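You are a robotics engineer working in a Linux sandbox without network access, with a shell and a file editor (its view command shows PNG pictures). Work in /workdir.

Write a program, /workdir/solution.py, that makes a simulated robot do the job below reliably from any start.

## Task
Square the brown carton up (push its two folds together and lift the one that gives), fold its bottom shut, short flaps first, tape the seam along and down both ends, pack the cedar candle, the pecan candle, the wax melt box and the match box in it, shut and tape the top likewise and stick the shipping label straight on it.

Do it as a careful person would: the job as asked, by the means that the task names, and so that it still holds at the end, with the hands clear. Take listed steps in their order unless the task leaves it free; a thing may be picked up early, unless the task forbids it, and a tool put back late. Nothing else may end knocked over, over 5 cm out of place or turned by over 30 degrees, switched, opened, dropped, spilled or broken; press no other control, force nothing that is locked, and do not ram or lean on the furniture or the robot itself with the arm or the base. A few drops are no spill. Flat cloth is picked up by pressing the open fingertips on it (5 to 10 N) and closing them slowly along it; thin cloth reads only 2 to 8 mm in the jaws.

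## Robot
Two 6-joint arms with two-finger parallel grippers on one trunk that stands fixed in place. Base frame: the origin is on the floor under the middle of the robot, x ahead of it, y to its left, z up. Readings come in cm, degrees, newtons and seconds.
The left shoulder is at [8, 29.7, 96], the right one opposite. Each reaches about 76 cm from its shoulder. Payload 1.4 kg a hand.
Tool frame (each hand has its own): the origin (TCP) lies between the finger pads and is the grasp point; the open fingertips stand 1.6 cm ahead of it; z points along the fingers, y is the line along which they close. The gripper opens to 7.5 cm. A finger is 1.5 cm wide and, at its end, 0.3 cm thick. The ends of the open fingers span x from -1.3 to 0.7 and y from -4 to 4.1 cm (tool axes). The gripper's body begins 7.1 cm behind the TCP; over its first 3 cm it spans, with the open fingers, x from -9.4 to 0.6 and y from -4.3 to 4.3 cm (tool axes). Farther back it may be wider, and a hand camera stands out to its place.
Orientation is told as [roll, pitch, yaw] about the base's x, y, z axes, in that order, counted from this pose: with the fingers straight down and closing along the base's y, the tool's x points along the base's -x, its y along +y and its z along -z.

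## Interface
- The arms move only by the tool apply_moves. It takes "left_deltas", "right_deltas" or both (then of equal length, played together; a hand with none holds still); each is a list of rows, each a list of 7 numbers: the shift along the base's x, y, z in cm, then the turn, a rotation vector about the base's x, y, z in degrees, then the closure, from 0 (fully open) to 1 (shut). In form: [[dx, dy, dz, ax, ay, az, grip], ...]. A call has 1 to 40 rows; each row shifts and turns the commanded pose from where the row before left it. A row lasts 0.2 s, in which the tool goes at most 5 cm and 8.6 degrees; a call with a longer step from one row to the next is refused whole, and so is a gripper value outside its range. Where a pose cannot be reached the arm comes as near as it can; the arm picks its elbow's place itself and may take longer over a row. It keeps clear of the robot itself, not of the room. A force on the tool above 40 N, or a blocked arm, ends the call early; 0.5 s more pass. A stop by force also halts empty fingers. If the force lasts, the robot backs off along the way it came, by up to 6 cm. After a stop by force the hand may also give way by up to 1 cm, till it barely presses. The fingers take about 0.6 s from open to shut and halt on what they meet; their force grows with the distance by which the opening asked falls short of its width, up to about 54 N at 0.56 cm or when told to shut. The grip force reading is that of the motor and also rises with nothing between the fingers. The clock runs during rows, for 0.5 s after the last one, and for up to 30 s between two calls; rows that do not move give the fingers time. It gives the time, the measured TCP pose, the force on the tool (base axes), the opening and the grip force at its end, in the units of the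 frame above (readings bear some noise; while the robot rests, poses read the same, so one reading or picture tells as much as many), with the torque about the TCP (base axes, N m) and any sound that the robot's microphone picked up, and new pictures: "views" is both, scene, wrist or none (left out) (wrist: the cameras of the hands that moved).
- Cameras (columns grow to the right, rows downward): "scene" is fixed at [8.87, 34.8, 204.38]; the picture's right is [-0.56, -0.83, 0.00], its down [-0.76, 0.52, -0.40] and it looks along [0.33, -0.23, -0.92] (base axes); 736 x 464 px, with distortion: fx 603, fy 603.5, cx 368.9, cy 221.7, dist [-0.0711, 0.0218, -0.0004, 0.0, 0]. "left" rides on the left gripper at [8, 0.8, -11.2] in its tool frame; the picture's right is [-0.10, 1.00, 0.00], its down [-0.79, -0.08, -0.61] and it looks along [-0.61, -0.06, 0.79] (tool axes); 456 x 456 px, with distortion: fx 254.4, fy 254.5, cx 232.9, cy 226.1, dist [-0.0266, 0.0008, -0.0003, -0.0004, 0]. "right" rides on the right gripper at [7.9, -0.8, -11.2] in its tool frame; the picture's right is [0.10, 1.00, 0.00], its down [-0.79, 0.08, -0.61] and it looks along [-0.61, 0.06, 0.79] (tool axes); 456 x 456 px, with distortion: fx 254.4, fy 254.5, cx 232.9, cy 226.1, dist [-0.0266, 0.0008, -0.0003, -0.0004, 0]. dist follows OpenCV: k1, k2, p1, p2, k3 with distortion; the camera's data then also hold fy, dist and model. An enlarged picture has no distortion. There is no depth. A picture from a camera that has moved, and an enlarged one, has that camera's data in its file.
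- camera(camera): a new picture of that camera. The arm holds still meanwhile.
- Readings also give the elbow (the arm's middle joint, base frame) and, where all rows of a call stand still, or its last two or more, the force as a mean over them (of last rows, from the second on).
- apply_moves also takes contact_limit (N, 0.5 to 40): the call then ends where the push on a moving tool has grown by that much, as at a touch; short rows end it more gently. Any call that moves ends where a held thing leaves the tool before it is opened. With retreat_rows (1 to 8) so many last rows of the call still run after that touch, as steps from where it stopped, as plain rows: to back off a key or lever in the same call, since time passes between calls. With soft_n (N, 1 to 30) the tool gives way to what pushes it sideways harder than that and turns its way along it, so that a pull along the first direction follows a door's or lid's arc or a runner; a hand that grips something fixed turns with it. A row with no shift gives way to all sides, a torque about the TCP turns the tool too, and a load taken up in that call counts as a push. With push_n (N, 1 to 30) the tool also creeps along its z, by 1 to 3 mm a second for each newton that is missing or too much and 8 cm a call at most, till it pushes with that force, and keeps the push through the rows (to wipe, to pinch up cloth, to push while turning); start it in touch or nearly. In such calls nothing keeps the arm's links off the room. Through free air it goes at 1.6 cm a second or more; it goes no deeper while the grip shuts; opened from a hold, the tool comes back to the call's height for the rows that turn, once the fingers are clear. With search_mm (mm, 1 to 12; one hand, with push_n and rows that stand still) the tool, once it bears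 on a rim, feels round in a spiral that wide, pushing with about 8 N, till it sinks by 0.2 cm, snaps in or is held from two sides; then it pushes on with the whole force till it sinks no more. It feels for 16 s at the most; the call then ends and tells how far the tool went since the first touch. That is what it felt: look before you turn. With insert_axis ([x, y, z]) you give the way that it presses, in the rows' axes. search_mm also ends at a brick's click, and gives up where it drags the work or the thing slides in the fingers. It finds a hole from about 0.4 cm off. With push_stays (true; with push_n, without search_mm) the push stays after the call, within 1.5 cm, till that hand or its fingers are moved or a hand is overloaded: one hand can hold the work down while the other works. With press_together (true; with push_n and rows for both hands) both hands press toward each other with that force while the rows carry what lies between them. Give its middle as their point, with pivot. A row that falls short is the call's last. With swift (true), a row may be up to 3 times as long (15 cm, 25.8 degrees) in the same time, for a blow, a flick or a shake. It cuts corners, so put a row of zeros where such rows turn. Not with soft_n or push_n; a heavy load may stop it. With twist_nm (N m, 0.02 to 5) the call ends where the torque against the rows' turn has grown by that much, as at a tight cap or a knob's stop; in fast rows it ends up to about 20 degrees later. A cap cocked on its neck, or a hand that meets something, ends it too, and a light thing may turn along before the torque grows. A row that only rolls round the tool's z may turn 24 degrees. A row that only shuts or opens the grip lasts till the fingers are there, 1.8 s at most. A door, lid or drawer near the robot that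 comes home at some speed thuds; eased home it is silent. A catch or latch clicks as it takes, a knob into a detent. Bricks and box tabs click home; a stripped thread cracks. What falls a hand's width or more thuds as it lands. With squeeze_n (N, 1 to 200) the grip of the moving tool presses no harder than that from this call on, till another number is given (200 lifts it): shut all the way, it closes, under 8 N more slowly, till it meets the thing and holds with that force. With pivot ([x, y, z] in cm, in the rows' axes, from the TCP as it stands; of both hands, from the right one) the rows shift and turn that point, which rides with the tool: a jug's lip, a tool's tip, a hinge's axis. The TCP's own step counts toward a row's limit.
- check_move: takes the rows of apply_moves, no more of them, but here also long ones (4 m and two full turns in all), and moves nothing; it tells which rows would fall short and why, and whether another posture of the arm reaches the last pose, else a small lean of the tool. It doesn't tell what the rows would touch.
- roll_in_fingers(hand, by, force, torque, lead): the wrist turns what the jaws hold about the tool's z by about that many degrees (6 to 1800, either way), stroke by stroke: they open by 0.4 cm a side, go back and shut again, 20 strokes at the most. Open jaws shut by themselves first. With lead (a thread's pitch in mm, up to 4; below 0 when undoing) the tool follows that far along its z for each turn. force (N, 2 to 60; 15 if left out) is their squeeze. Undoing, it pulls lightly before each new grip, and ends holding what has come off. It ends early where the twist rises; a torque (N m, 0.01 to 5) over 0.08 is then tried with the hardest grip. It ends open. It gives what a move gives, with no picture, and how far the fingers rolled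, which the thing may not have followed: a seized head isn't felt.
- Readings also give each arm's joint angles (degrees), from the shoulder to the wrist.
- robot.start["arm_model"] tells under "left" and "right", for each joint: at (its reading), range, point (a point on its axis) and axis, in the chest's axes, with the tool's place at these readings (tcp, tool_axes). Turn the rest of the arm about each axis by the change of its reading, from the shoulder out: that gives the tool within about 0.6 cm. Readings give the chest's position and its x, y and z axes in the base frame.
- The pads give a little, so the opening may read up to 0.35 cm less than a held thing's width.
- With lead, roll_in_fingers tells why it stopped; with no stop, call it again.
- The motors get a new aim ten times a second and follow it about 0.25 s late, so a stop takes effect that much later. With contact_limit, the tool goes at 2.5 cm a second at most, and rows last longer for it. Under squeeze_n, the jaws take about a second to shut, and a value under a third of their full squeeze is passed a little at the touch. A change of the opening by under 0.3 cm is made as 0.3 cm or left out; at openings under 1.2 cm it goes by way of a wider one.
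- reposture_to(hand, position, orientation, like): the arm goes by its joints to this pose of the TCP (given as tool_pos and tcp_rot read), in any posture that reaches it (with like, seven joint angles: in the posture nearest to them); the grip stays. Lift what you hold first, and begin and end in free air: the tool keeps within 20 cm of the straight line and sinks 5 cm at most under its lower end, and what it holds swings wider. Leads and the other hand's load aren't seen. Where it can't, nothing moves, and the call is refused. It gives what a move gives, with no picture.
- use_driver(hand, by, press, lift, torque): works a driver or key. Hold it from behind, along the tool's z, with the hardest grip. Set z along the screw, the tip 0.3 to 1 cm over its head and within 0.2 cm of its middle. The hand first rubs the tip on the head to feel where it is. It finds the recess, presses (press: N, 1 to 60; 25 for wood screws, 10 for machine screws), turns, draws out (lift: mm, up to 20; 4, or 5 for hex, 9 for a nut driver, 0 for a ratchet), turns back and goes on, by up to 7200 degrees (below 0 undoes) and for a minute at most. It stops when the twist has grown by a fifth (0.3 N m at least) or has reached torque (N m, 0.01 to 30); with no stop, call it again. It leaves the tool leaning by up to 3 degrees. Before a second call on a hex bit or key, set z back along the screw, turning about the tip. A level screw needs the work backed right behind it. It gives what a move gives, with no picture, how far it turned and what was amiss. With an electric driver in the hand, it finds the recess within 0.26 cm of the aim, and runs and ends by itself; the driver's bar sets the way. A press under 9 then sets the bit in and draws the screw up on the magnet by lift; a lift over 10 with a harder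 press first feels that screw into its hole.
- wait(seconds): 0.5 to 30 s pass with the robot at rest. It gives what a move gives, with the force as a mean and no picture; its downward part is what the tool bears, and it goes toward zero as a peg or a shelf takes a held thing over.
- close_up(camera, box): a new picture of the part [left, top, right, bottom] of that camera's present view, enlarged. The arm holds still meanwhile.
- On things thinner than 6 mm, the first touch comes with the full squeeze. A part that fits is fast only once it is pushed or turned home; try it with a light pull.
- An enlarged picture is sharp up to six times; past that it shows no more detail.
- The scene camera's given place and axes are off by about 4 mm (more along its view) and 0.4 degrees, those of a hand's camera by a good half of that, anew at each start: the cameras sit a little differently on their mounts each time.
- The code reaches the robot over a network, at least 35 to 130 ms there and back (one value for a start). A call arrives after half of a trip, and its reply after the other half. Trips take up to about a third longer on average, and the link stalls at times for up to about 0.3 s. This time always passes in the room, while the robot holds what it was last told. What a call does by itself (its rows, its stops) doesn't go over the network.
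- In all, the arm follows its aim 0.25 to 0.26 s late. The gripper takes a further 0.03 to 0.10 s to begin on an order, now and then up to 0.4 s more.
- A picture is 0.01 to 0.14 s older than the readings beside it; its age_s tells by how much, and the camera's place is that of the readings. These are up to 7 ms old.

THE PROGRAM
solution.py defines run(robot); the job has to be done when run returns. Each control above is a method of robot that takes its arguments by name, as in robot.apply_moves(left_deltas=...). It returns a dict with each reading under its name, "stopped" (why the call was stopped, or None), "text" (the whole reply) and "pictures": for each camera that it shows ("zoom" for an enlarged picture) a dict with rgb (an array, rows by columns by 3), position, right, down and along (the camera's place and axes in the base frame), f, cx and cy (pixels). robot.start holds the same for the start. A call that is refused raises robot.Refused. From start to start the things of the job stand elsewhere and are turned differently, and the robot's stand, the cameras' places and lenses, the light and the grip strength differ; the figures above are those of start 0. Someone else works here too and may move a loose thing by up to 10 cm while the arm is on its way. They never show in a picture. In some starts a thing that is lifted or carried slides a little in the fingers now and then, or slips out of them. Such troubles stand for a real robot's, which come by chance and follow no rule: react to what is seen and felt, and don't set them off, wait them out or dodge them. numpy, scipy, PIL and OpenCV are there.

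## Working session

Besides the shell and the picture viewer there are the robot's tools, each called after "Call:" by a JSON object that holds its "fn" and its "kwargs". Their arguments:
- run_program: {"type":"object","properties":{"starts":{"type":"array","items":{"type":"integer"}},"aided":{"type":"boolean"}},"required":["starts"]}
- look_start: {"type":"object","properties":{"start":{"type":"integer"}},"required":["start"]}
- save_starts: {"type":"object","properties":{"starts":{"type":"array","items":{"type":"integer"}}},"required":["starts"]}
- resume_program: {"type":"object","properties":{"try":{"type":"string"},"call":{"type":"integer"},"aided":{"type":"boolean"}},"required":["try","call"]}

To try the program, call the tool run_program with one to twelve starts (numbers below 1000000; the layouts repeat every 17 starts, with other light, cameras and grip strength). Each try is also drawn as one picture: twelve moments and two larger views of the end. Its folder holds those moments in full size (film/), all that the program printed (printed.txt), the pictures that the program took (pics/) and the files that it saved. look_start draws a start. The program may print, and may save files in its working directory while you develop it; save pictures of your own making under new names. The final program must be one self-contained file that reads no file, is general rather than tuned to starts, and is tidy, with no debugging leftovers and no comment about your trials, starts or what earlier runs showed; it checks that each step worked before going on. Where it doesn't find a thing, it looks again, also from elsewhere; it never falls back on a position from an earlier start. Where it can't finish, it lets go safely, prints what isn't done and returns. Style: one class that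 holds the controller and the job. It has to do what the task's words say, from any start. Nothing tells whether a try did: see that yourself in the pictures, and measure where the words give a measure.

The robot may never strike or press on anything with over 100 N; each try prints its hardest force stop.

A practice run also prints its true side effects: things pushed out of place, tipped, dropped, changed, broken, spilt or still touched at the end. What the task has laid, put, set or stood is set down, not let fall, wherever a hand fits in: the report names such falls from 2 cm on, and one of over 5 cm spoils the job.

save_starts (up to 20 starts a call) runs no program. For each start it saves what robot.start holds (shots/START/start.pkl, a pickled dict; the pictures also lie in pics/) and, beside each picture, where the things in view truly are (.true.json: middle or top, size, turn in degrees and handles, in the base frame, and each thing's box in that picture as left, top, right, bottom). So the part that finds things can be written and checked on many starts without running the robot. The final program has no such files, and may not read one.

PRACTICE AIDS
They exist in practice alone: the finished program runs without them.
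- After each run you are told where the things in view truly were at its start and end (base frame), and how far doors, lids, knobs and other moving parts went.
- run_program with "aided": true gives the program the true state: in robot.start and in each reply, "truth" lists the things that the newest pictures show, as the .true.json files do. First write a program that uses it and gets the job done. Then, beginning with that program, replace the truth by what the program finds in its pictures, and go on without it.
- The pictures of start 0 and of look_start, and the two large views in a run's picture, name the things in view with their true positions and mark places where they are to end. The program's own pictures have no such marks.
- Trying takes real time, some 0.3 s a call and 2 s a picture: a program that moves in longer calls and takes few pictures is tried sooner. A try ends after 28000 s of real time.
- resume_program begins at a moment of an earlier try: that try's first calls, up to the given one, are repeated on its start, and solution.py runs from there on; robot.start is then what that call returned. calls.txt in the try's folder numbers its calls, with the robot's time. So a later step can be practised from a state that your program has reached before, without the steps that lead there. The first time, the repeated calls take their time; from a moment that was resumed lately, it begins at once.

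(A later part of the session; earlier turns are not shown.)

```bash
cd /workdir; ls; wc -l src/*.py dev/*.py; cat src/p0_geom.py
```

```text
dev
pics
runs
shots
solution.py
src
start0
   123 src/dev.py
   396 src/p0_geom.py
   164 src/p1_ctl.py
    22 src/p2_see.py
   118 src/p3_open.py
    46 src/p4_turn.py
    67 src/p5_fold.py
    47 src/p6_gun.py
    45 dev/cal.py
   278 dev/core.py
    44 dev/dry.py
    17 dev/e1.py
    16 dev/e10.py
     8 dev/e11.py
     8 dev/e12.py
     9 dev/e13.py
    12 dev/e14.py
     8 dev/e15.py
    11 dev/e16.py
    28 dev/e17.py
    10 dev/e18.py
    10 dev/e19.py
    12 dev/e2.py
    26 dev/e20.py
    16 dev/e21.py
    21 dev/e22.py
    19 dev/e23.py
    17 dev/e24.py
    29 dev/e3.py
    28 dev/e4.py
    31 dev/e5.py
    18 dev/e6.py
    27 dev/e7.py
     9 dev/e8.py
    25 dev/e9.py
    33 dev/fik.py
    10 dev/g.py
    37 dev/lib.py
    21 dev/mont.py
    21 dev/replay.py
    25 dev/s2.py
    19 dev/s3.py
    16 dev/s4.py
    25 dev/s5.py
    29 dev/srch.py
    21 dev/t.py
    38 dev/tools.py
  2060 total
"""Makes up a flat carton, packs it, tapes it and labels it with a two-armed robot.

Lengths are in cm, angles in degrees, forces in N. Poses are 4 x 4 matrices in the base frame.
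"""
import itertools

import cv2
import numpy as np
from scipy.spatial.transform import Rotation

X, Y, Z = np.eye(3)
DOWN = np.diag([-1., 1., -1.])
SIDE = {'left': 1, 'right': -1}
OTHER = {'left': 'right', 'right': 'left'}
TABLE = 76.
FREE_AIR = 3.

# The arms. Joints: swing, shoulder, elbow, wrist pitch, wrist yaw, roll.
SHOULDER_OUT, UPPER_ARM, FOREARM, WRIST_LINK = 2., 26.4, 25.22, 7.4
WRIST = np.array([-4.4, 0, -16.63])
FINGERTIP = np.array([0, 0, 1.6])
TIP_BALLS = 16
PALM = np.array([.65, 0, -2.2])
JOINT_LOW = np.array([-140, -88, 3, -74.2, -88, -118])
JOINT_HIGH = np.array([140, 118, 161.2, 101.8, 88, 118])
LINK_GUARD = np.array([.6, .3, 1.1, 2.9, 1, 0, 0, 0, 0, 1.5, 1])
JOINT_STIFFNESS = np.array([80., 80, 80, 10, 10, 10])

# The carton. Its frame has x toward the left wall, y toward the back wall and z toward the top.
LENGTH, WIDTH, CARD, FLAP = 21., 14.5, .35, 7.3
LONG_HINGE, SHORT_HINGE = 5.1, 4.7
REACH = LONG_HINGE + FLAP
OVERBEND = 135.
PINCH = 8.
CREASE_DEPTH = 3.2

# The tape gun. Its frame has its origin at the head end of the handle, x toward the head and z along the roll's axis.
GUN_HEIGHT, GUN_WEIGHT = 2.9, 5.
GUN_CENTRE, ROLLER, ROLLER_RADIUS = np.array([4., 1, 0]), np.array([16.55, -3.3, 0]), 1.2
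GUN_BALLS = np.array([(x, 0, 0, 1.7) for x in (-11.5, -9, -6.5, -4, -1.5)]
                     + [(6.15 + 2.7 * np.cos(a), 2.7 + 2.7 * np.sin(a), 0, 3.1) for a in np.arange(8) * np.pi / 4]
                     + [(x, y, z, 1.3) for x, y in ((1, -1.3), (8, -2), (13, -2), (16.5, -3.3)) for z in (-1.7, 1.7)])


def vec(*values):
    return np.array(values, float)


def unit(v):
    return v / np.linalg.norm(v, axis=-1, keepdims=True)


def sin(degrees):
    return np.sin(np.radians(degrees))


def cos(degrees):
    return np.cos(np.radians(degrees))


def heading(v):
    return np.degrees(np.arctan2(v[1], v[0]))


def wrap(degrees, period=360):
    return (degrees + period / 2) % period - period / 2


def rot(axis, degrees):
    return Rotation.from_rotvec(unit(np.asarray(axis, float)) * degrees, degrees=True).as_matrix()


def rotvec(R):
    return Rotation.from_matrix(R).as_rotvec(degrees=True)


def axes(z, x):
    """The rotation whose z is the given one and whose x is as near to the given one as can be."""
    z = unit(np.asarray(z, float))
    x = unit(x - z * np.dot(x, z))
    return np.column_stack([x, np.cross(z, x), z])


def pose(position=(0, 0, 0), R=np.eye(3)):
    M = np.eye(4)
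    M[:3, :3], M[:3, 3] = R, position
    return M


def tip_pose(point, R, aside=0.):
    """The tool pose that has the end of the fingers, or a place so far aside of it along y, at this point."""
    return pose(point - R @ (FINGERTIP + aside * Y), R)


def leaning(yaw=0., outward=0., leftward=0.):
    """The tool's axes with the fingers swung from straight down, all then turned by the yaw."""
    return rot(Z, yaw) @ rot(X, leftward) @ rot(Y, -outward) @ DOWN


def apply(M, points):
    return np.asarray(points, float) @ M[:3, :3].T + M[:3, 3]


def inverse(M):
    return np.linalg.inv(M)


def shifted(M, step):
    return pose(step) @ M


def backed(M, distance):
    return M @ pose((0, 0, -distance))


def turned(M, point, axis, degrees):
    R = rot(axis, degrees)
    return pose(point - R @ point, R) @ M


def blend(A, B, s):
    turn = Rotation.from_rotvec(s * rotvec(B[:3, :3] @ A[:3, :3].T), degrees=True).as_matrix()
    return pose(A[:3, 3] + s * (B[:3, 3] - A[:3, 3]), turn @ A[:3, :3])


def steps_between(A, B, step, turn):
    far = max(np.linalg.norm(B[:3, 3] - A[:3, 3]) / step, np.linalg.norm(rotvec(B[:3, :3] @ A[:3, :3].T)) / turn)
    return max(1, int(np.ceil(far - 1e-6)))


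def densified(poses, step=3., turn=10.):
    out = [poses[0]]
    for A, B in zip(poses, poses[1:]):
        n = steps_between(A, B, step, turn)
        out += [blend(A, B, k / n) for k in range(1, n + 1)]
    return np.array(out)


def in_step(paths, step, turn):
    """Cuts the hands' paths into equally many short steps, so that they reach their waypoints together."""
    rows = {hand: [path[0]] for hand, path in paths.items()}
    for i in range(max(map(len, paths.values())) - 1):
        legs = {hand: (path[min(i, len(path) - 1)], path[min(i + 1, len(path) - 1)]) for hand, path in paths.items()}
        n = max(steps_between(A, B, step, turn) for A, B in legs.values())
        for hand, (A, B) in legs.items():
            rows[hand] += [blend(A, B, k / n) for k in range(1, n + 1)]
    return rows


def arm_base(hand):
    return vec(6, 30 * SIDE[hand], 96)


def solve_joints(hand, M):
    """The joint angles for tool poses, and how far inside their limits they are (below 0: out of reach)."""
    R = M[..., :3, :3]
    wrist = M[..., :3, 3] + R @ WRIST - arm_base(hand)
    swing = np.arctan2(wrist[..., 1], wrist[..., 0])
    out = np.stack([np.cos(swing), np.sin(swing), 0 * swing], -1)
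    z = R[..., 2]
    pitch = np.arctan2((z * out).sum(-1), -z[..., 2])
    r = (wrist * out).sum(-1) - SHOULDER_OUT - WRIST_LINK * np.sin(pitch)
    up = wrist[..., 2] + WRIST_LINK * np.cos(pitch)
    span = np.hypot(r, up)
    elbow = np.arccos(np.clip((span ** 2 - UPPER_ARM ** 2 - FOREARM ** 2) / (2 * UPPER_ARM * FOREARM), -1, 1))
    shoulder = np.arctan2(r, up) - np.arctan2(FOREARM * np.sin(elbow), UPPER_ARM + FOREARM * np.cos(elbow))
    k = out * np.cos(pitch)[..., None] + Z * np.sin(pitch)[..., None]
    yaw = np.arcsin(np.clip((z * np.cross(Z, out)).sum(-1), -1, 1))
    roll = np.arctan2((R[..., 1] * k).sum(-1), -(R[..., 0] * k).sum(-1))
    q = wrap(np.degrees(np.stack([swing, shoulder, elbow, np.pi - pitch - shoulder - elbow, yaw, roll], -1)))
    margin = np.minimum(q - JOINT_LOW, JOINT_HIGH - q).min(-1)
    return q, np.minimum(margin, 15 * (UPPER_ARM + FOREARM - 0.5 - span))


def arm_frames(hand, q):
    """The tool poses for joint angles, with a point on each joint's axis and that axis."""
    swing, shoulder, elbow, bend, yaw, roll = np.radians(np.moveaxis(q, -1, 0))[..., None]
    out = X * np.cos(swing) + Y * np.sin(swing)
    side = np.cross(Z, out)
    link = lambda a: out * np.sin(a) + Z * np.cos(a)
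    total = shoulder + elbow + bend
    p0 = arm_base(hand) + 0 * out
    p1 = p0 + SHOULDER_OUT * out
    p2 = p1 + UPPER_ARM * link(shoulder)
    p3 = p2 + FOREARM * link(shoulder + elbow)
    p4 = p3 + WRIST_LINK * link(total)
    k = link(total - np.pi / 2)
    z = link(total) * np.cos(yaw) + side * np.sin(yaw)
    x = -k * np.cos(roll) - np.cross(z, k) * np.sin(roll)
    M = np.zeros(q.shape[:-1] + (4, 4))
    M[..., :3, :3] = np.stack([x, np.cross(z, x), z], -1)
    M[..., :3, 3] = p4 - M[..., :3, :3] @ WRIST
    M[..., 3, 3] = 1
    return M, np.stack([p0, p1, p2, p3, p4, p4], -2), np.stack([Z + 0 * z, side, side, side, k, z], -2)


def loaded(hand, M, force, point=None):
    """The command that leaves the soft arm at M while the tool exerts this force at the point."""
    q = solve_joints(hand, M)[0]
    _, points, joint_axes = arm_frames(hand, q)
    point = apply(M, FINGERTIP) if point is None else point
    torque = np.cross(joint_axes, point - points) @ force / 100
    return arm_frames(hand, np.clip(q + np.degrees(torque / JOINT_STIFFNESS), JOINT_LOW + 1, JOINT_HIGH - 1))[0]


def stiffness(hand, M, point):
    """The force in N for each cm by which this point of the tool is pushed off its place, as a matrix."""
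    _, points, joint_axes = arm_frames(hand, solve_joints(hand, M)[0])
    levers = np.cross(joint_axes, point - points)
    return np.linalg.inv(levers.T @ (levers / JOINT_STIFFNESS[:, None]) / 100)


def capped(v, limit):
    return v * min(1., limit / max(np.linalg.norm(v), 1e-9))


def hand_balls(hand, gap):
    """Balls (x, y, z, radius in the tool frame) that cover the fingers, the gripper's body and its camera."""
    balls = []
    for z, out, radius, xs in ((1.35, .15, .25, (-.35, .35)), (0, .3, .35, (.25, -.6, -1.3)),
                               (-2, .55, .6, (0, -1.5, -3)), (-4.3, 1.1, 1, (-.4, -2.5, -4.5)),
                               (-5.8, 1.9, 1, (-.4, -3, -6, -8.5))):
        balls += [(x, s * (gap / 2 + out), z, radius) for s in (-1, 1) for x in xs]
    balls += [(x, y, -7.5, 1.3) for x in (-.6, -4.4, -8.2) for y in (-3.1, 0, 3.1)]
    balls += [(-8.3, 0, -9.5, 1.5), (-4.4, 0, -10.5, 3), (-4.4, 0, -13.5, 3.1), (-4.4, 0, -16.6, 3.3)]
    balls += [(x, SIDE[hand] * .5, -11.5, .7) for x in (1, 2.5, 4, 5.5)] + [(8.7, SIDE[hand] * .8, -11.8, 1.8)]
    return np.array(balls)


def arm_balls(hand, q, tool_balls):
    """Balls in the base frame that cover the arm, after those that ride on its tool."""
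    M, points, joint_axes = arm_frames(hand, q)
    shoulder, elbow, pitch, wrist = np.moveaxis(points[..., 1:5, :], -2, 0)
    k, along = joint_axes[..., 4, :], unit(pitch - elbow)
    knee = elbow + 5.8 * np.cross(along, joint_axes[..., 2, :]) + 1.4 * along
    links = [(wrist + 5.3 * k, 3.7), ((wrist + 4 * k + pitch) / 2, 3.7), (pitch, 4.4), (elbow, 5), (knee, 4.6)]
    links += [(knee + (pitch - knee) * t, 3.9) for t in (.2, .4, .6, .8)]
    links += [(elbow + (shoulder - elbow) * t, 3.9) for t in (.2, .4)]
    riding = np.einsum('...ij,kj->...ki', M[..., :3, :3], tool_balls[:, :3]) + M[..., None, :3, 3]
    centres = np.concatenate([riding, np.stack([p for p, _ in links], -2)], -2)
    radii = np.r_[tool_balls[:, 3], [r for _, r in links]]
    return np.concatenate([centres, np.broadcast_to(radii[:, None], centres.shape[:-1] + (1,))], -1)


def box_gap(balls, box):
    """The least distance from the balls to a box given as (pose of its middle, half sizes)."""
    M, half = box
    d = np.abs((balls[..., :3] - M[:3, 3]) @ M[:3, :3]) - half
    return (np.linalg.norm(np.maximum(d, 0), axis=-1) + np.minimum(d.max(-1), 0) - balls[..., 3]).min(-1)


def arm_gap(balls, others):
    """The least distance between two arms, less what the robot itself keeps free round their links."""
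    r, s = (b[..., 3] + np.r_[np.zeros(b.shape[-2] - len(LINK_GUARD)), LINK_GUARD] for b in (balls, others))
    d = np.linalg.norm(balls[..., :, None, :3] - others[..., None, :, :3], axis=-1)
    return (d - r[..., :, None] - s[..., None, :]).min((-1, -2))


def box_corners(M, half):
    return apply(M, np.array(list(itertools.product((-1, 1), repeat=3))) * half)


def wall_frames(angle=90.):
    """For each wall: the pose of its inner face's middle in the carton's frame (y inward), and its width."""
    slant = WIDTH / 2 * vec(-cos(angle), sin(angle), 0)
    return {'front': (pose(-slant), LENGTH), 'back': (pose(slant, rot(Z, 180)), LENGTH),
            'left': (pose(LENGTH / 2 * X, rot(Z, 180 - angle)), WIDTH),
            'right': (pose(-LENGTH / 2 * X, rot(Z, -angle)), WIDTH)}


def flap_frame(wall, end, fold=0., angle=90.):
    """A flap's pose at the middle of its hinge: x along it, y toward its inner side, z out to its edge."""
    frame, width = wall_frames(angle)[wall]
    hinge = LONG_HINGE if width == LENGTH else SHORT_HINGE
    return frame @ pose((0, -CARD / 2, end * hinge), np.diag([end, 1., end]) @ rot(X, -fold))


def carton_plates(K, folds=None, angle=90.):
    """The walls and flaps as boxes. Folds holds the flaps' angles by (wall, end); end is 1 on top, -1 below."""
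    plates = {}
    for wall, (frame, width) in wall_frames(angle).items():
        plates['carton ' + wall] = (K @ frame @ pose((0, -CARD / 2, 0)), vec(width / 2, CARD / 2, LONG_HINGE))
        for end in (1, -1):
            flap = flap_frame(wall, end, (folds or {}).get((wall, end), 0.), angle) @ pose((0, 0, FLAP / 2))
            plates[f'carton {wall} {end}'] = (K @ flap, vec(width / 2 - .1, CARD / 2, FLAP / 2))
    return plates


def plate_corners(plates):
    return np.concatenate([box_corners(*plate) for plate in plates.values()])


def plate_points(plates):
    grid = np.array([(x, 0, z) for x in np.linspace(-1, 1, 7) for z in (-1, 0, 1)])
    return np.concatenate([apply(M, grid * half) for M, half in plates.values()])


def lying(flat, angle):
    """The carton's pose while it lies on its front wall, whose frame has x toward the top flaps."""
    return flat @ pose((0, -WIDTH / 2 * cos(angle), CARD + WIDTH / 2 * sin(angle)), np.column_stack([Y, Z, X]))


def carry_path(start, end, corners, lift=1., count=12):
    """Carton poses from start to end with its lowest corner just clear of the table."""
    path = []
    for s in np.linspace(0, 1, count):
        K = blend(start, end, s)
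        path.append(shifted(K, (TABLE + lift * min(1, 6 * s, 6 - 6 * s) - apply(K, corners)[:, 2].min()) * Z))


def project(picture, points):
    """The pixels at which a picture shows these points."""
    d = np.asarray(points, float) - picture['position']
    depth = np.maximum(d @ picture['along'], 1e-3)
    x, y = d @ picture['right'] / depth, d @ picture['down'] / depth
    if picture.get('dist') is not None:
        k1, k2, p1, p2, k3 = picture['dist']
        r = np.minimum(x * x + y * y, 2.5)
        g = 1 + r * (k1 + r * (k2 + r * k3))
        x, y = x * g + 2 * p1 * x * y + p2 * (r + 2 * x * x), y * g + p1 * (r + 2 * y * y) + 2 * p2 * x * y
    return np.stack([picture['f'] * x + picture['cx'], picture.get('fy', picture['f']) * y + picture['cy']], -1)


def rays(picture, pixels):
    pixels = np.asarray(pixels, float)
    K = np.array([[picture['f'], 0, picture['cx']], [0, picture.get('fy', picture['f']), picture['cy']], [0, 0, 1]])
    dist = None if picture.get('dist') is None else np.array(picture['dist'], float)
    n = cv2.undistortPoints(pixels.reshape(-1, 1, 2), K, dist).reshape(pixels.shape)
    return n[..., :1] * np.array(picture['right']) + n[..., 1:] * np.array(picture['down']) + picture['along']


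def on_plane(picture, pixels, height):
    d = rays(picture, pixels)
    return picture['position'] + d * ((height - picture['position'][2]) / d[..., 2:])


def seen_at(picture, image, points):
    """The values of an image of the picture's size at a grid of points in space; zero outside of it."""
    pixels = project(picture, points).astype(np.float32)
    return cv2.remap(image, pixels[..., 0], pixels[..., 1], cv2.INTER_LINEAR)


def grid(frame, xs, ys, z=0.):
    return apply(frame, np.stack(np.broadcast_arrays(xs[:, None], ys[None, :], z), -1))


def tint(picture, blur=1.):
    """For each pixel: the logs of red and of blue over green, and the log of green."""
    logs = np.log(cv2.GaussianBlur(picture['rgb'].astype(np.float32), (0, 0), blur) + 6)
    return np.dstack([logs[..., 0] - logs[..., 1], logs[..., 2] - logs[..., 1], logs[..., 1]])


def card_likeness(picture, inside):
    """From 1 where a pixel has the colour that the points on the carton have, to -1; 0 on the robot's black parts."""
    tints = tint(picture)
    samples = seen_at(picture, tints, inside).reshape(-1, 3)
    samples = samples[(samples[:, 0] > .05) & (samples[:, 1] < -.15)]
    if not len(samples):
        return np.zeros(tints.shape[:2], np.float32)
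    card = np.median(samples[samples[:, 0] <= np.quantile(samples[:, 0], .7)], axis=0)
    apart = np.hypot((tints[..., 0] - card[0]) / .115, (tints[..., 1] - card[1]) / .22)
    black = (tints[..., 2] < card[2] - .45) & (np.hypot(tints[..., 0], tints[..., 1]) < .22)
    return np.where(black, 0, np.clip(2.5 * (1 - apart), -1, 1)).astype(np.float32)


def palm_pose(K, end, wall, style, angle):
    """The pose of a hand whose fingers lie with their flat side on a flap's edge.

    Style: the place along the flap, the fingers' heading off the inward one, their dip at first and at last, the roll.
    """
    along, across, first, last, roll = np.moveaxis(np.asarray(style, float), -1, 0)
    dip = first + (last - first) * np.clip((angle - 40) / 45, 0, 1)
    R = Rotation.from_euler('ZXZ', np.stack([across, -90 - dip, 90 + roll], -1), degrees=True).as_matrix()
    edge = apply(flap_frame(wall, end, angle), np.stack(np.broadcast_arrays(along, -CARD / 2, FLAP), -1))
    M = np.zeros(R.shape[:-2] + (4, 4))
    M[..., :3, :3], M[..., :3, 3], M[..., 3, 3] = R, apply(inverse(flap_frame(wall, end)), edge) - R @ PALM, 1
    return K @ flap_frame(wall, end) @ M


def gun_grip(tilt, along, facing):
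    """The tool's pose in the gun's frame: tilted toward the head, its camera on that side (facing 1) or behind (-1)."""
    return pose((along, 0, 0), axes(vec(sin(tilt), 0, -cos(tilt)), facing * X))


def gun_on(seam, along, height, lean):
    """The gun's pose with its roller at this place over the seam, the handle leaning back by so many degrees."""
    R = np.column_stack([vec(sin(lean), 0, -cos(lean)), vec(-cos(lean), 0, -sin(lean)), Y])
    return seam @ pose(vec(along, 0, height) - R @ ROLLER, R)


def moved_balls(M, balls):
    return np.c_[apply(M, balls[:, :3]), balls[:, 3]]


CARRY_GRIP, WORK_GRIP = gun_grip(12, -3.5, -1), gun_grip(22, -1.5, 1)
```

```bash
cd /workdir; cat src/p1_ctl.py src/p2_see.py src/p3_open.py
```

```text
class Packer:
    """The controller of the two arms, and the job."""

    def __init__(self, robot):
        self.robot = robot
        self.reply = robot.start
        self.aim = {hand: self.measured(hand) for hand in SIDE}
        self.sent = dict(self.aim)
        self.weight = {hand: (0., np.zeros(3)) for hand in SIDE}
        self.closure = {hand: 1. if self.reply[hand + '_finger_force'] > 3 else 1 - self.gap(hand) / 7.5
                        for hand in SIDE}
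        self.load = {hand: np.zeros((0, 4)) for hand in SIDE}
        self.world = {'robot': (pose((4.5, 0, 87.8)), vec(12.5, 42.5, 2.5)),
                      'mast': (pose((-4, 0, 150)), vec(7, 7, 62)),
                      'table': (pose((70, 0, TABLE - 20)), vec(50, 120, 20))}
        self.random = np.random.default_rng(0)

    # ---- readings

    def call(self, name, **arguments):
        reply = getattr(self.robot, name)(**arguments)
        if 'left_tool_pos' in reply:
            self.reply = reply
        return reply

    def measured(self, hand):
        turn = Rotation.from_euler('xyz', self.reply[hand + '_tcp_rot'], degrees=True).as_matrix()
        return pose(self.reply[hand + '_tool_pos'], turn @ DOWN)

    def tip(self, hand):
        return apply(self.measured(hand), FINGERTIP)

    def gap(self, hand):
        return self.reply[hand + '_finger_gap']

    def force(self, hand):
        return np.array(self.reply[hand + '_wrist_force'], float)

    def place_carton(self, K, folds=None, angle=90.):
        for name in [name for name in self.world if name.startswith('carton')]:
            del self.world[name]
        self.world.update(carton_plates(K, folds, angle))

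    # ---- moving

    def bearing(self, hand, M):
        """The command that keeps the hand at M under the weight of what it holds."""
        weight, centre = self.weight[hand]
        return loaded(hand, M, weight * Z, apply(M, centre)) if weight else M

    def follow(self, paths, gaps=None, step=2.5, turn=6., hold=1, **options):
        """Takes the hands through their waypoints in step with each other. False if the robot stopped short."""
        for hand, gap in (gaps or {}).items():
            self.closure[hand] = float(np.clip(1 - gap / 7.5, 0, 1))
        paths = {hand: [self.aim[hand], *paths.get(hand, [self.aim[hand]])] for hand in {**paths, **(gaps or {})}}
        rows = in_step(paths, step, turn)
        self.aim.update({hand: poses[-1] for hand, poses in rows.items()})
        rows = {hand: [self.sent[hand]] + [self.bearing(hand, M) for M in poses[1:]] for hand, poses in rows.items()}
        rows = in_step(rows, min(1.5 * step, 4.9), min(1.5 * turn, 8.5))
        rows = {hand: poses + poses[-1:] * hold for hand, poses in rows.items()}
        for first in range(0, max(map(len, rows.values())) - 1, 40):
            part = {hand: poses[first:first + 41] for hand, poses in rows.items()}
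            deltas = {hand + '_deltas': [np.r_[B[:3, 3] - A[:3, 3], rotvec(B[:3, :3] @ A[:3, :3].T),
                                               self.closure[hand]].tolist() for A, B in zip(poses, poses[1:])]
                      for hand, poses in part.items()}
            reply = self.call('apply_moves', **deltas, **options)
            if reply['stopped'] or any('out of reach' in key for key in reply):
                for hand in part:
                    self.aim[hand] = self.sent[hand] = self.measured(hand)
                return False
            self.sent.update({hand: poses[-1] for hand, poses in part.items()})
        return True

    def move(self, hand, *poses, gap=None, **options):
        return self.follow({hand: poses or [self.aim[hand]]}, None if gap is None else {hand: gap}, **options)

    def balls(self, hand, q, gap=None):
        gap = self.gap(hand) if gap is None else gap
        return arm_balls(hand, q, np.vstack([hand_balls(hand, gap), self.load[hand]]))

    def clearances(self, hand, q, gap=None, skip=()):
        """For each of these joint angles: how near the arm comes to each known thing, and to the other arm."""
        balls = self.balls(hand, q, gap)
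        near = [box_gap(balls, box) for name, box in self.world.items() if not name.startswith(tuple(skip))]
        if 'arm' not in skip:
            other = OTHER[hand]
            near.append(arm_gap(balls, self.balls(other, solve_joints(other, self.aim[other])[0])))
        return np.stack(near, -1)

    def room(self, hand, poses, gap=None, skip=('arm',)):
        """The least room along a path in cm, where four degrees from a joint's limit count as one."""
        q, margin = solve_joints(hand, densified(poses))
        leap = np.abs(np.diff(q, axis=0)).max(initial=0)
        return min(margin.min() / 4, (60 - leap) / 4, self.clearances(hand, q, gap, skip).min())

    def rooms(self, hand, paths, gap, skip=(), touched=None, give=0):
        """For many paths of equal length: the least room along each, and the arm's balls at each of their poses.

        Touched lists a box for each pose, which only the fingers may meet. Give: degrees that the wrist needs to press.
        """
        q, margin = solve_joints(hand, np.asarray(paths))
        balls = self.balls(hand, q, gap)
        margin = np.minimum(margin, np.minimum(q - JOINT_LOW, JOINT_HIGH - q)[..., 3:].min(-1) - give)
        room = np.minimum(margin.min(1), 70 - np.abs(np.diff(q, axis=1)).max((1, 2), initial=0)) / 4
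        live = room > -2
        for name, box in self.world.items():
            if not name.startswith(tuple(skip)):
                room[live] = np.minimum(room[live], box_gap(balls[live], box).min(1, initial=9))
        for k, box in enumerate(touched or ()):
            room[live] = np.minimum(room[live], .8 + box_gap(balls[live, k, TIP_BALLS:], box))
        return room, balls

    def way_out(self, hand, M, gap, skip=()):
        """The pose in free air to which a short straight way leads from M, away from all that is near."""
        ways = np.array([*(unit(vec(*v)) for v in itertools.product((-1, 0, 1), (-1, 0, 1), (0, 1)) if any(v)), -M[:3, 2]])
        lengths = np.array([0, .7, 1.5, 2.5, 4, 6, 8.5])
        poses = np.array([[shifted(M, way * length) for length in lengths] for way in ways])
        q, margin = solve_joints(hand, poses)
        near = np.minimum(self.clearances(hand, q, gap, skip), FREE_AIR)
        loss = (np.minimum(near[:, :1], 1.5) - near).clip(0).max(-1) + (min(3, margin[0, 0]) - margin).clip(0)
        score = near.min(-1) - 3 * np.maximum.accumulate(loss, axis=1) - .06 * lengths
        return poses[np.unravel_index(score.argmax(), score.shape)]

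    def plan(self, hand, first, last, gap, skip):
        """Tool poses that lead from the first to the last clear of everything, by way of random waypoints if need be."""
        start, end = solve_joints(hand, np.array([first, last]))[0]
        ends = self.clearances(hand, np.array([start, end]), gap, skip)
        weight = vec(3, 3, 2, 1.3, 1.3, .8)
        for wanted, spread, count in ((3, 0, 0), (3, 15, 1), (3, 30, 1), (2.5, 25, 2), (1.5, 35, 2), (1, 40, 3)):
            middles = np.linspace(start, end, count + 2)[1:-1]
            vias = middles + self.random.normal(size=(120 if count else 1, count, 6)) * spread * 1.5 / weight
            routes = [np.vstack([start, np.clip(via, JOINT_LOW + 6, JOINT_HIGH - 6), end]) for via in vias]
            for route in sorted(routes, key=lambda r: np.linalg.norm(np.diff(r, axis=0) * weight, axis=1).sum()):
                q = np.vstack([np.linspace(a, b, 2 + int(np.linalg.norm((b - a) * weight) / 6))[1:]
                               for a, b in zip(route, route[1:])])
                gone = np.linalg.norm((q[:, None] - (start, end)) * weight, axis=-1)
                least = np.minimum(wanted, (ends - .3 + .02 * gone[..., None]).min(1))
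                if all((self.clearances(hand, q[part], gap, skip) >= least[part]).all()
                       for part in (slice(2, None, 5), slice(None))):
                    return list(arm_frames(hand, q)[0])
        raise RuntimeError(f'no free way for the {hand} hand')

    def travel(self, hand, goal, gap=None, skip=()):
        """Takes the hand out into free air, through it, and in to the goal."""
        if solve_joints(hand, goal)[1] < 0:
            raise RuntimeError(f'the {hand} hand cannot reach its next place')
        widest = max(self.gap(hand), gap or 0)
        for _ in range(3):
            first, last = self.way_out(hand, self.aim[hand], self.gap(hand), skip), self.way_out(hand, goal, widest, skip)
            way, kept = self.plan(hand, first, last, widest, skip), [first]
            for here, after in zip(way, way[1:]):
                if steps_between(kept[-1], after, 4, 8) > 1:
                    kept.append(here)
            if ((np.allclose(first, self.aim[hand]) or self.move(hand, first, step=1.5, hold=0))
                    and self.move(hand, *kept[1:], last, gap=gap, step=4, turn=8)
                    and (np.allclose(last, goal) or self.move(hand, goal, step=1.5))):
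                return
        raise RuntimeError(f'the {hand} hand is held up on its way')

    def park(self, hand):
        """Takes the hand out of the other one's way and out of the scene camera's view of the work."""
        goal = pose((24, 40 * SIDE[hand], 101), leaning(0, 10))
        if np.linalg.norm(self.aim[hand][:3, 3] - goal[:3, 3]) > 2:
            self.travel(hand, goal)

    # ---- looking

    def picture(self, camera):
        return self.call('camera', camera=camera)['pictures'][camera]

    def lag(self, hand):
        """How far the fingertips have come to rest short of their aim."""
        return apply(self.aim[hand], FINGERTIP) - self.tip(hand)

    def fold_offset(self, hand, flat, along):
        """How much farther to the left this hand's camera sees its fold than the frame of the flat carton has it."""
        picture, side = self.picture(hand), SIDE[hand]
        edge = LENGTH / 2 + .25 if hand == 'left' else -LENGTH / 2 - WIDTH
        xs, ys = along + np.arange(-2, 7, .1), np.arange(-4.5, 4.5, .05)
        likeness = card_likeness(picture, grid(flat, xs, edge - side * np.arange(2, 6, .2), 1))
        profile = seen_at(picture, likeness, grid(flat, xs, edge + side * ys, .8)).mean(0)
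        steps = np.convolve(profile, np.r_[-np.ones(20), np.ones(20)] / 40, 'same')[25:-25]
        self.log_('edge', [100 * steps.max()], side * ys[25 + steps.argmax()])
        if steps.max() < .25:
            raise RuntimeError(f'the {hand} camera does not see its fold')
        return side * ys[25 + steps.argmax()]

    # ---- squaring the carton up

    def best(self, options, score, what):
        """The option with the highest score, which is its room in cm."""
        room, choice = max(((score(option), k) for k, option in enumerate(options)))
        self.log_(what, options[choice], room)
        if room < -1.5:
            raise RuntimeError(f'no room to {what}')
        return options[choice]

    def fold_pose(self, hand, flat, angle, along, outward, standoff=0., lean=None):
        """The pose of a shut hand at its fold of the carton, whose short walls stand at this angle."""
        if hand == 'left':
            point = (along, LENGTH / 2 + .7 + standoff, np.interp(angle, [80, 95], [0, .5]))
            usual = -np.clip(angle - 66, 27, 50)
        else:
            out, down = np.interp(angle, [0, 90, 125], [0, .6, 1.2]), np.interp(angle, [0, 20, 90], [0, .4, .8])
            point = (along, -LENGTH / 2 - WIDTH * cos(angle) - standoff - out, WIDTH * sin(angle) - down)
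            usual = np.interp(angle, [15, 80], [0, -12])
        return tip_pose(apply(flat, point), leaning(heading(flat[:, 0]), outward, usual if lean is None else lean))

    def opening_place(self, flat):
        """Where the carton has room to be bent over, near where it lies."""
        def room(frame):
            clear = min(box_gap(np.c_[points, 0 * points[:, 0]], box)
                        for points in (plate_points(carton_plates(lying(frame, a), angle=a)) for a in (70, OVERBEND))
                        for name, box in self.world.items() if not name.startswith(('table', 'carton')))
            hands = [self.room(hand, [self.fold_pose(hand, frame, angle, 0, 26 - 4 * SIDE[hand]) for angle in angles], 0,
                               ('arm', 'table', 'carton')) for hand, angles in
                     (('left', (90, 125)), ('right', (90, 125)))]
            return min(2.5, clear, *hands) - .02 * np.linalg.norm(frame[:2, 3] - self.bench[:2])
        frames = [pose((self.bench[0] + x, self.bench[1] + y, TABLE), rot(Z, yaw)) for x in (-3, 0, 3)
                  for y in (-8, -5, -2, 1) for yaw in (0, heading(flat[:, 0]) / 2)]
        return self.best(frames, room, 'open the carton')

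    def meet_folds(self, flat):
        """Feels for the table beside each fold with the shut fingers, and pushes the carton against the left ones."""
        across, leans = flat[:3, 1], {'left': -25, 'right': -15}

        def stances(option):
            along, shift = option

            def room(hand, outward):
                entry = self.fold_pose(hand, flat, 0, along, outward, .7, leans[hand])
                path = [shifted(entry, 6 * Z), entry, self.fold_pose(hand, flat, 0, along, outward, SIDE[hand] * shift)]
                return min(2.5, self.room(hand, path, 0, ('arm', 'table', 'carton'))) - .01 * abs(outward - 12)
            return {hand: max((room(hand, outward), outward) for outward in (0, 10, 20, 30)) for hand in SIDE}

        along, shift = self.best(list(itertools.product((-2.5, 0, 2.5), (.5, 1.5, 2.5))), lambda option: min(
            stances(option).values())[0] - .1 * abs(option[0]) - .2 * option[1], 'reach the folds')
        outward = {hand: stance[1] for hand, stance in stances((along, shift)).items()}
        entry = lambda hand: self.fold_pose(hand, flat, 0, along, outward[hand], .6, leans[hand])
        for hand in SIDE:
            self.travel(hand, shifted(entry(hand), 7 * Z), gap=0)
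        self.follow({hand: [shifted(entry(hand), 3 * Z)] for hand in SIDE}, step=1.5)
        seen = {hand: 0 if self.dry else self.fold_offset(hand, flat, along) for hand in SIDE}
        places = {hand: shifted(entry(hand), seen[hand] * across + self.lag(hand) * (1, 1, 0)) for hand in SIDE}
        self.follow({hand: [shifted(M, 3 * Z), shifted(M, -1.2 * Z)] for hand, M in places.items()}, step=1.2, hold=2)
        floor = {hand: self.tip(hand)[2] - TABLE for hand in SIDE}
        stand = lambda hand: shifted(self.fold_pose(hand, flat, 0, along, outward[hand]), errors[hand])
        errors = {hand: (seen[hand] - seen['left']) * across + floor[hand] * Z for hand in SIDE}
        flat = shifted(flat, across * (seen['left'] + shift))
        if shift > .5:
            self.move('left', shifted(self.aim['left'], 2 * Z), shifted(stand('left'), .8 * Z), step=1)
        for push in (4, 9):
            self.follow({'left': [loaded('left', stand('left'), -(push - 4) * across - 8 * Z)],
                         'right': [loaded('right', stand('right'), push * across - 3 * Z)]}, step=.7, hold=2)
        self.note_('met', list(floor.values()))
        return flat, along, errors, outward

    def square_up(self, flat, goal):
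        """Pushes the folds together, lifts the right one, and bends the carton so far over that it springs back square."""
        flat, along, errors, outward = self.meet_folds(flat)

        def pushing(angle, push, slid=0., lift=0., drag=0.):
            frame = blend(flat, goal, slid)
            leans = {'left': np.interp(slid, [0, 1], [outward['left'], 22]),
                     'right': np.interp(angle, [15, 75], [outward['right'], 30])}
            left, right = (shifted(self.fold_pose(hand, frame, angle, along, leans[hand]), errors[hand]) for hand in SIDE)
            force = push * unit(apply(left, FINGERTIP) - apply(right, FINGERTIP))
            extra = drag * unit(goal[:3, 3] - flat[:3, 3]) - np.interp(angle, [75, 90], [6, 0]) * Z
            return loaded('left', left, extra - force * (1, 1, 0)), loaded('right', shifted(right, lift * Z), force)

        def run(*states, **options):
            self.follow(dict(zip(SIDE, zip(*states))), **options)

        run(pushing(0, 8), pushing(0, 8, lift=2.2), pushing(0, 30, lift=2.2), step=.8, turn=2, hold=3)
        run(pushing(14, 19), pushing(30, 14), step=.7, turn=2)
        self.note_('30', np.linalg.norm(self.tip('left') - self.tip('right')))
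        run(*(pushing(angle, push) for angle, push in ((45, 10), (60, 7.5), (75, 6), (85, 5), (95, 4.5))), step=1, turn=3)
        run(pushing(95, 4.5, .05, drag=2), pushing(95, 4.5, 1, drag=2), step=1, turn=3)
        self.note_('slid')
        run(pushing(110, 4.5, 1), pushing(124, 4.5, 1), step=1, turn=3, hold=3)
        self.note_('124')
        run(pushing(110, 2, 1), pushing(95, 1, 1), pushing(80, 0, 1), step=1.5, turn=3)
        across = goal[:3, 1]
        self.follow({'left': [shifted(self.aim['left'], 3 * across), shifted(self.aim['left'], 7 * across + 9 * Z)],
                     'right': [shifted(self.aim['right'], -6 * across), shifted(self.aim['right'], 6 * Z - 7 * across)]})

    def bend_over(self, K, angle, farthest):
        """Presses on top of the lying carton and takes it over to the farthest angle."""
        yaw = heading(K[:3, 0]) - 90
        flat = pose((*apply(K, (WIDTH / 2 * cos(angle), -WIDTH / 2 * sin(angle), 0))[:2], TABLE), rot(Z, yaw))
        across = flat[:3, 1]

        def on_top(at, press, push=0., lift=0.):
            point = apply(flat, (0, 4 - LENGTH / 2 - WIDTH * cos(at), WIDTH * sin(at) + 2 * CARD + lift))
            return loaded('right', tip_pose(point, leaning(yaw, 22, 0)), push * across - press * Z)

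        self.travel('right', on_top(angle, 0, lift=4), gap=2)
        self.move('right', on_top(angle, 4, 1), step=1)
        way = np.linspace(angle, farthest, 8)[1:]
        self.move('right', *(on_top(at, np.interp(at, [75, 90, 120, 150], [6, 9, 8, 6]),
                                    np.interp(at, [75, 100, 130], [2.5, 3, 0])) for at in way), step=1, hold=3)
        self.note_('bent')
        self.move('right', *(on_top(at, np.interp(at, [100, farthest], [0, 3])) for at in np.linspace(farthest, 95, 5)[1:]),
                  on_top(92, 0, lift=4), step=1)
```

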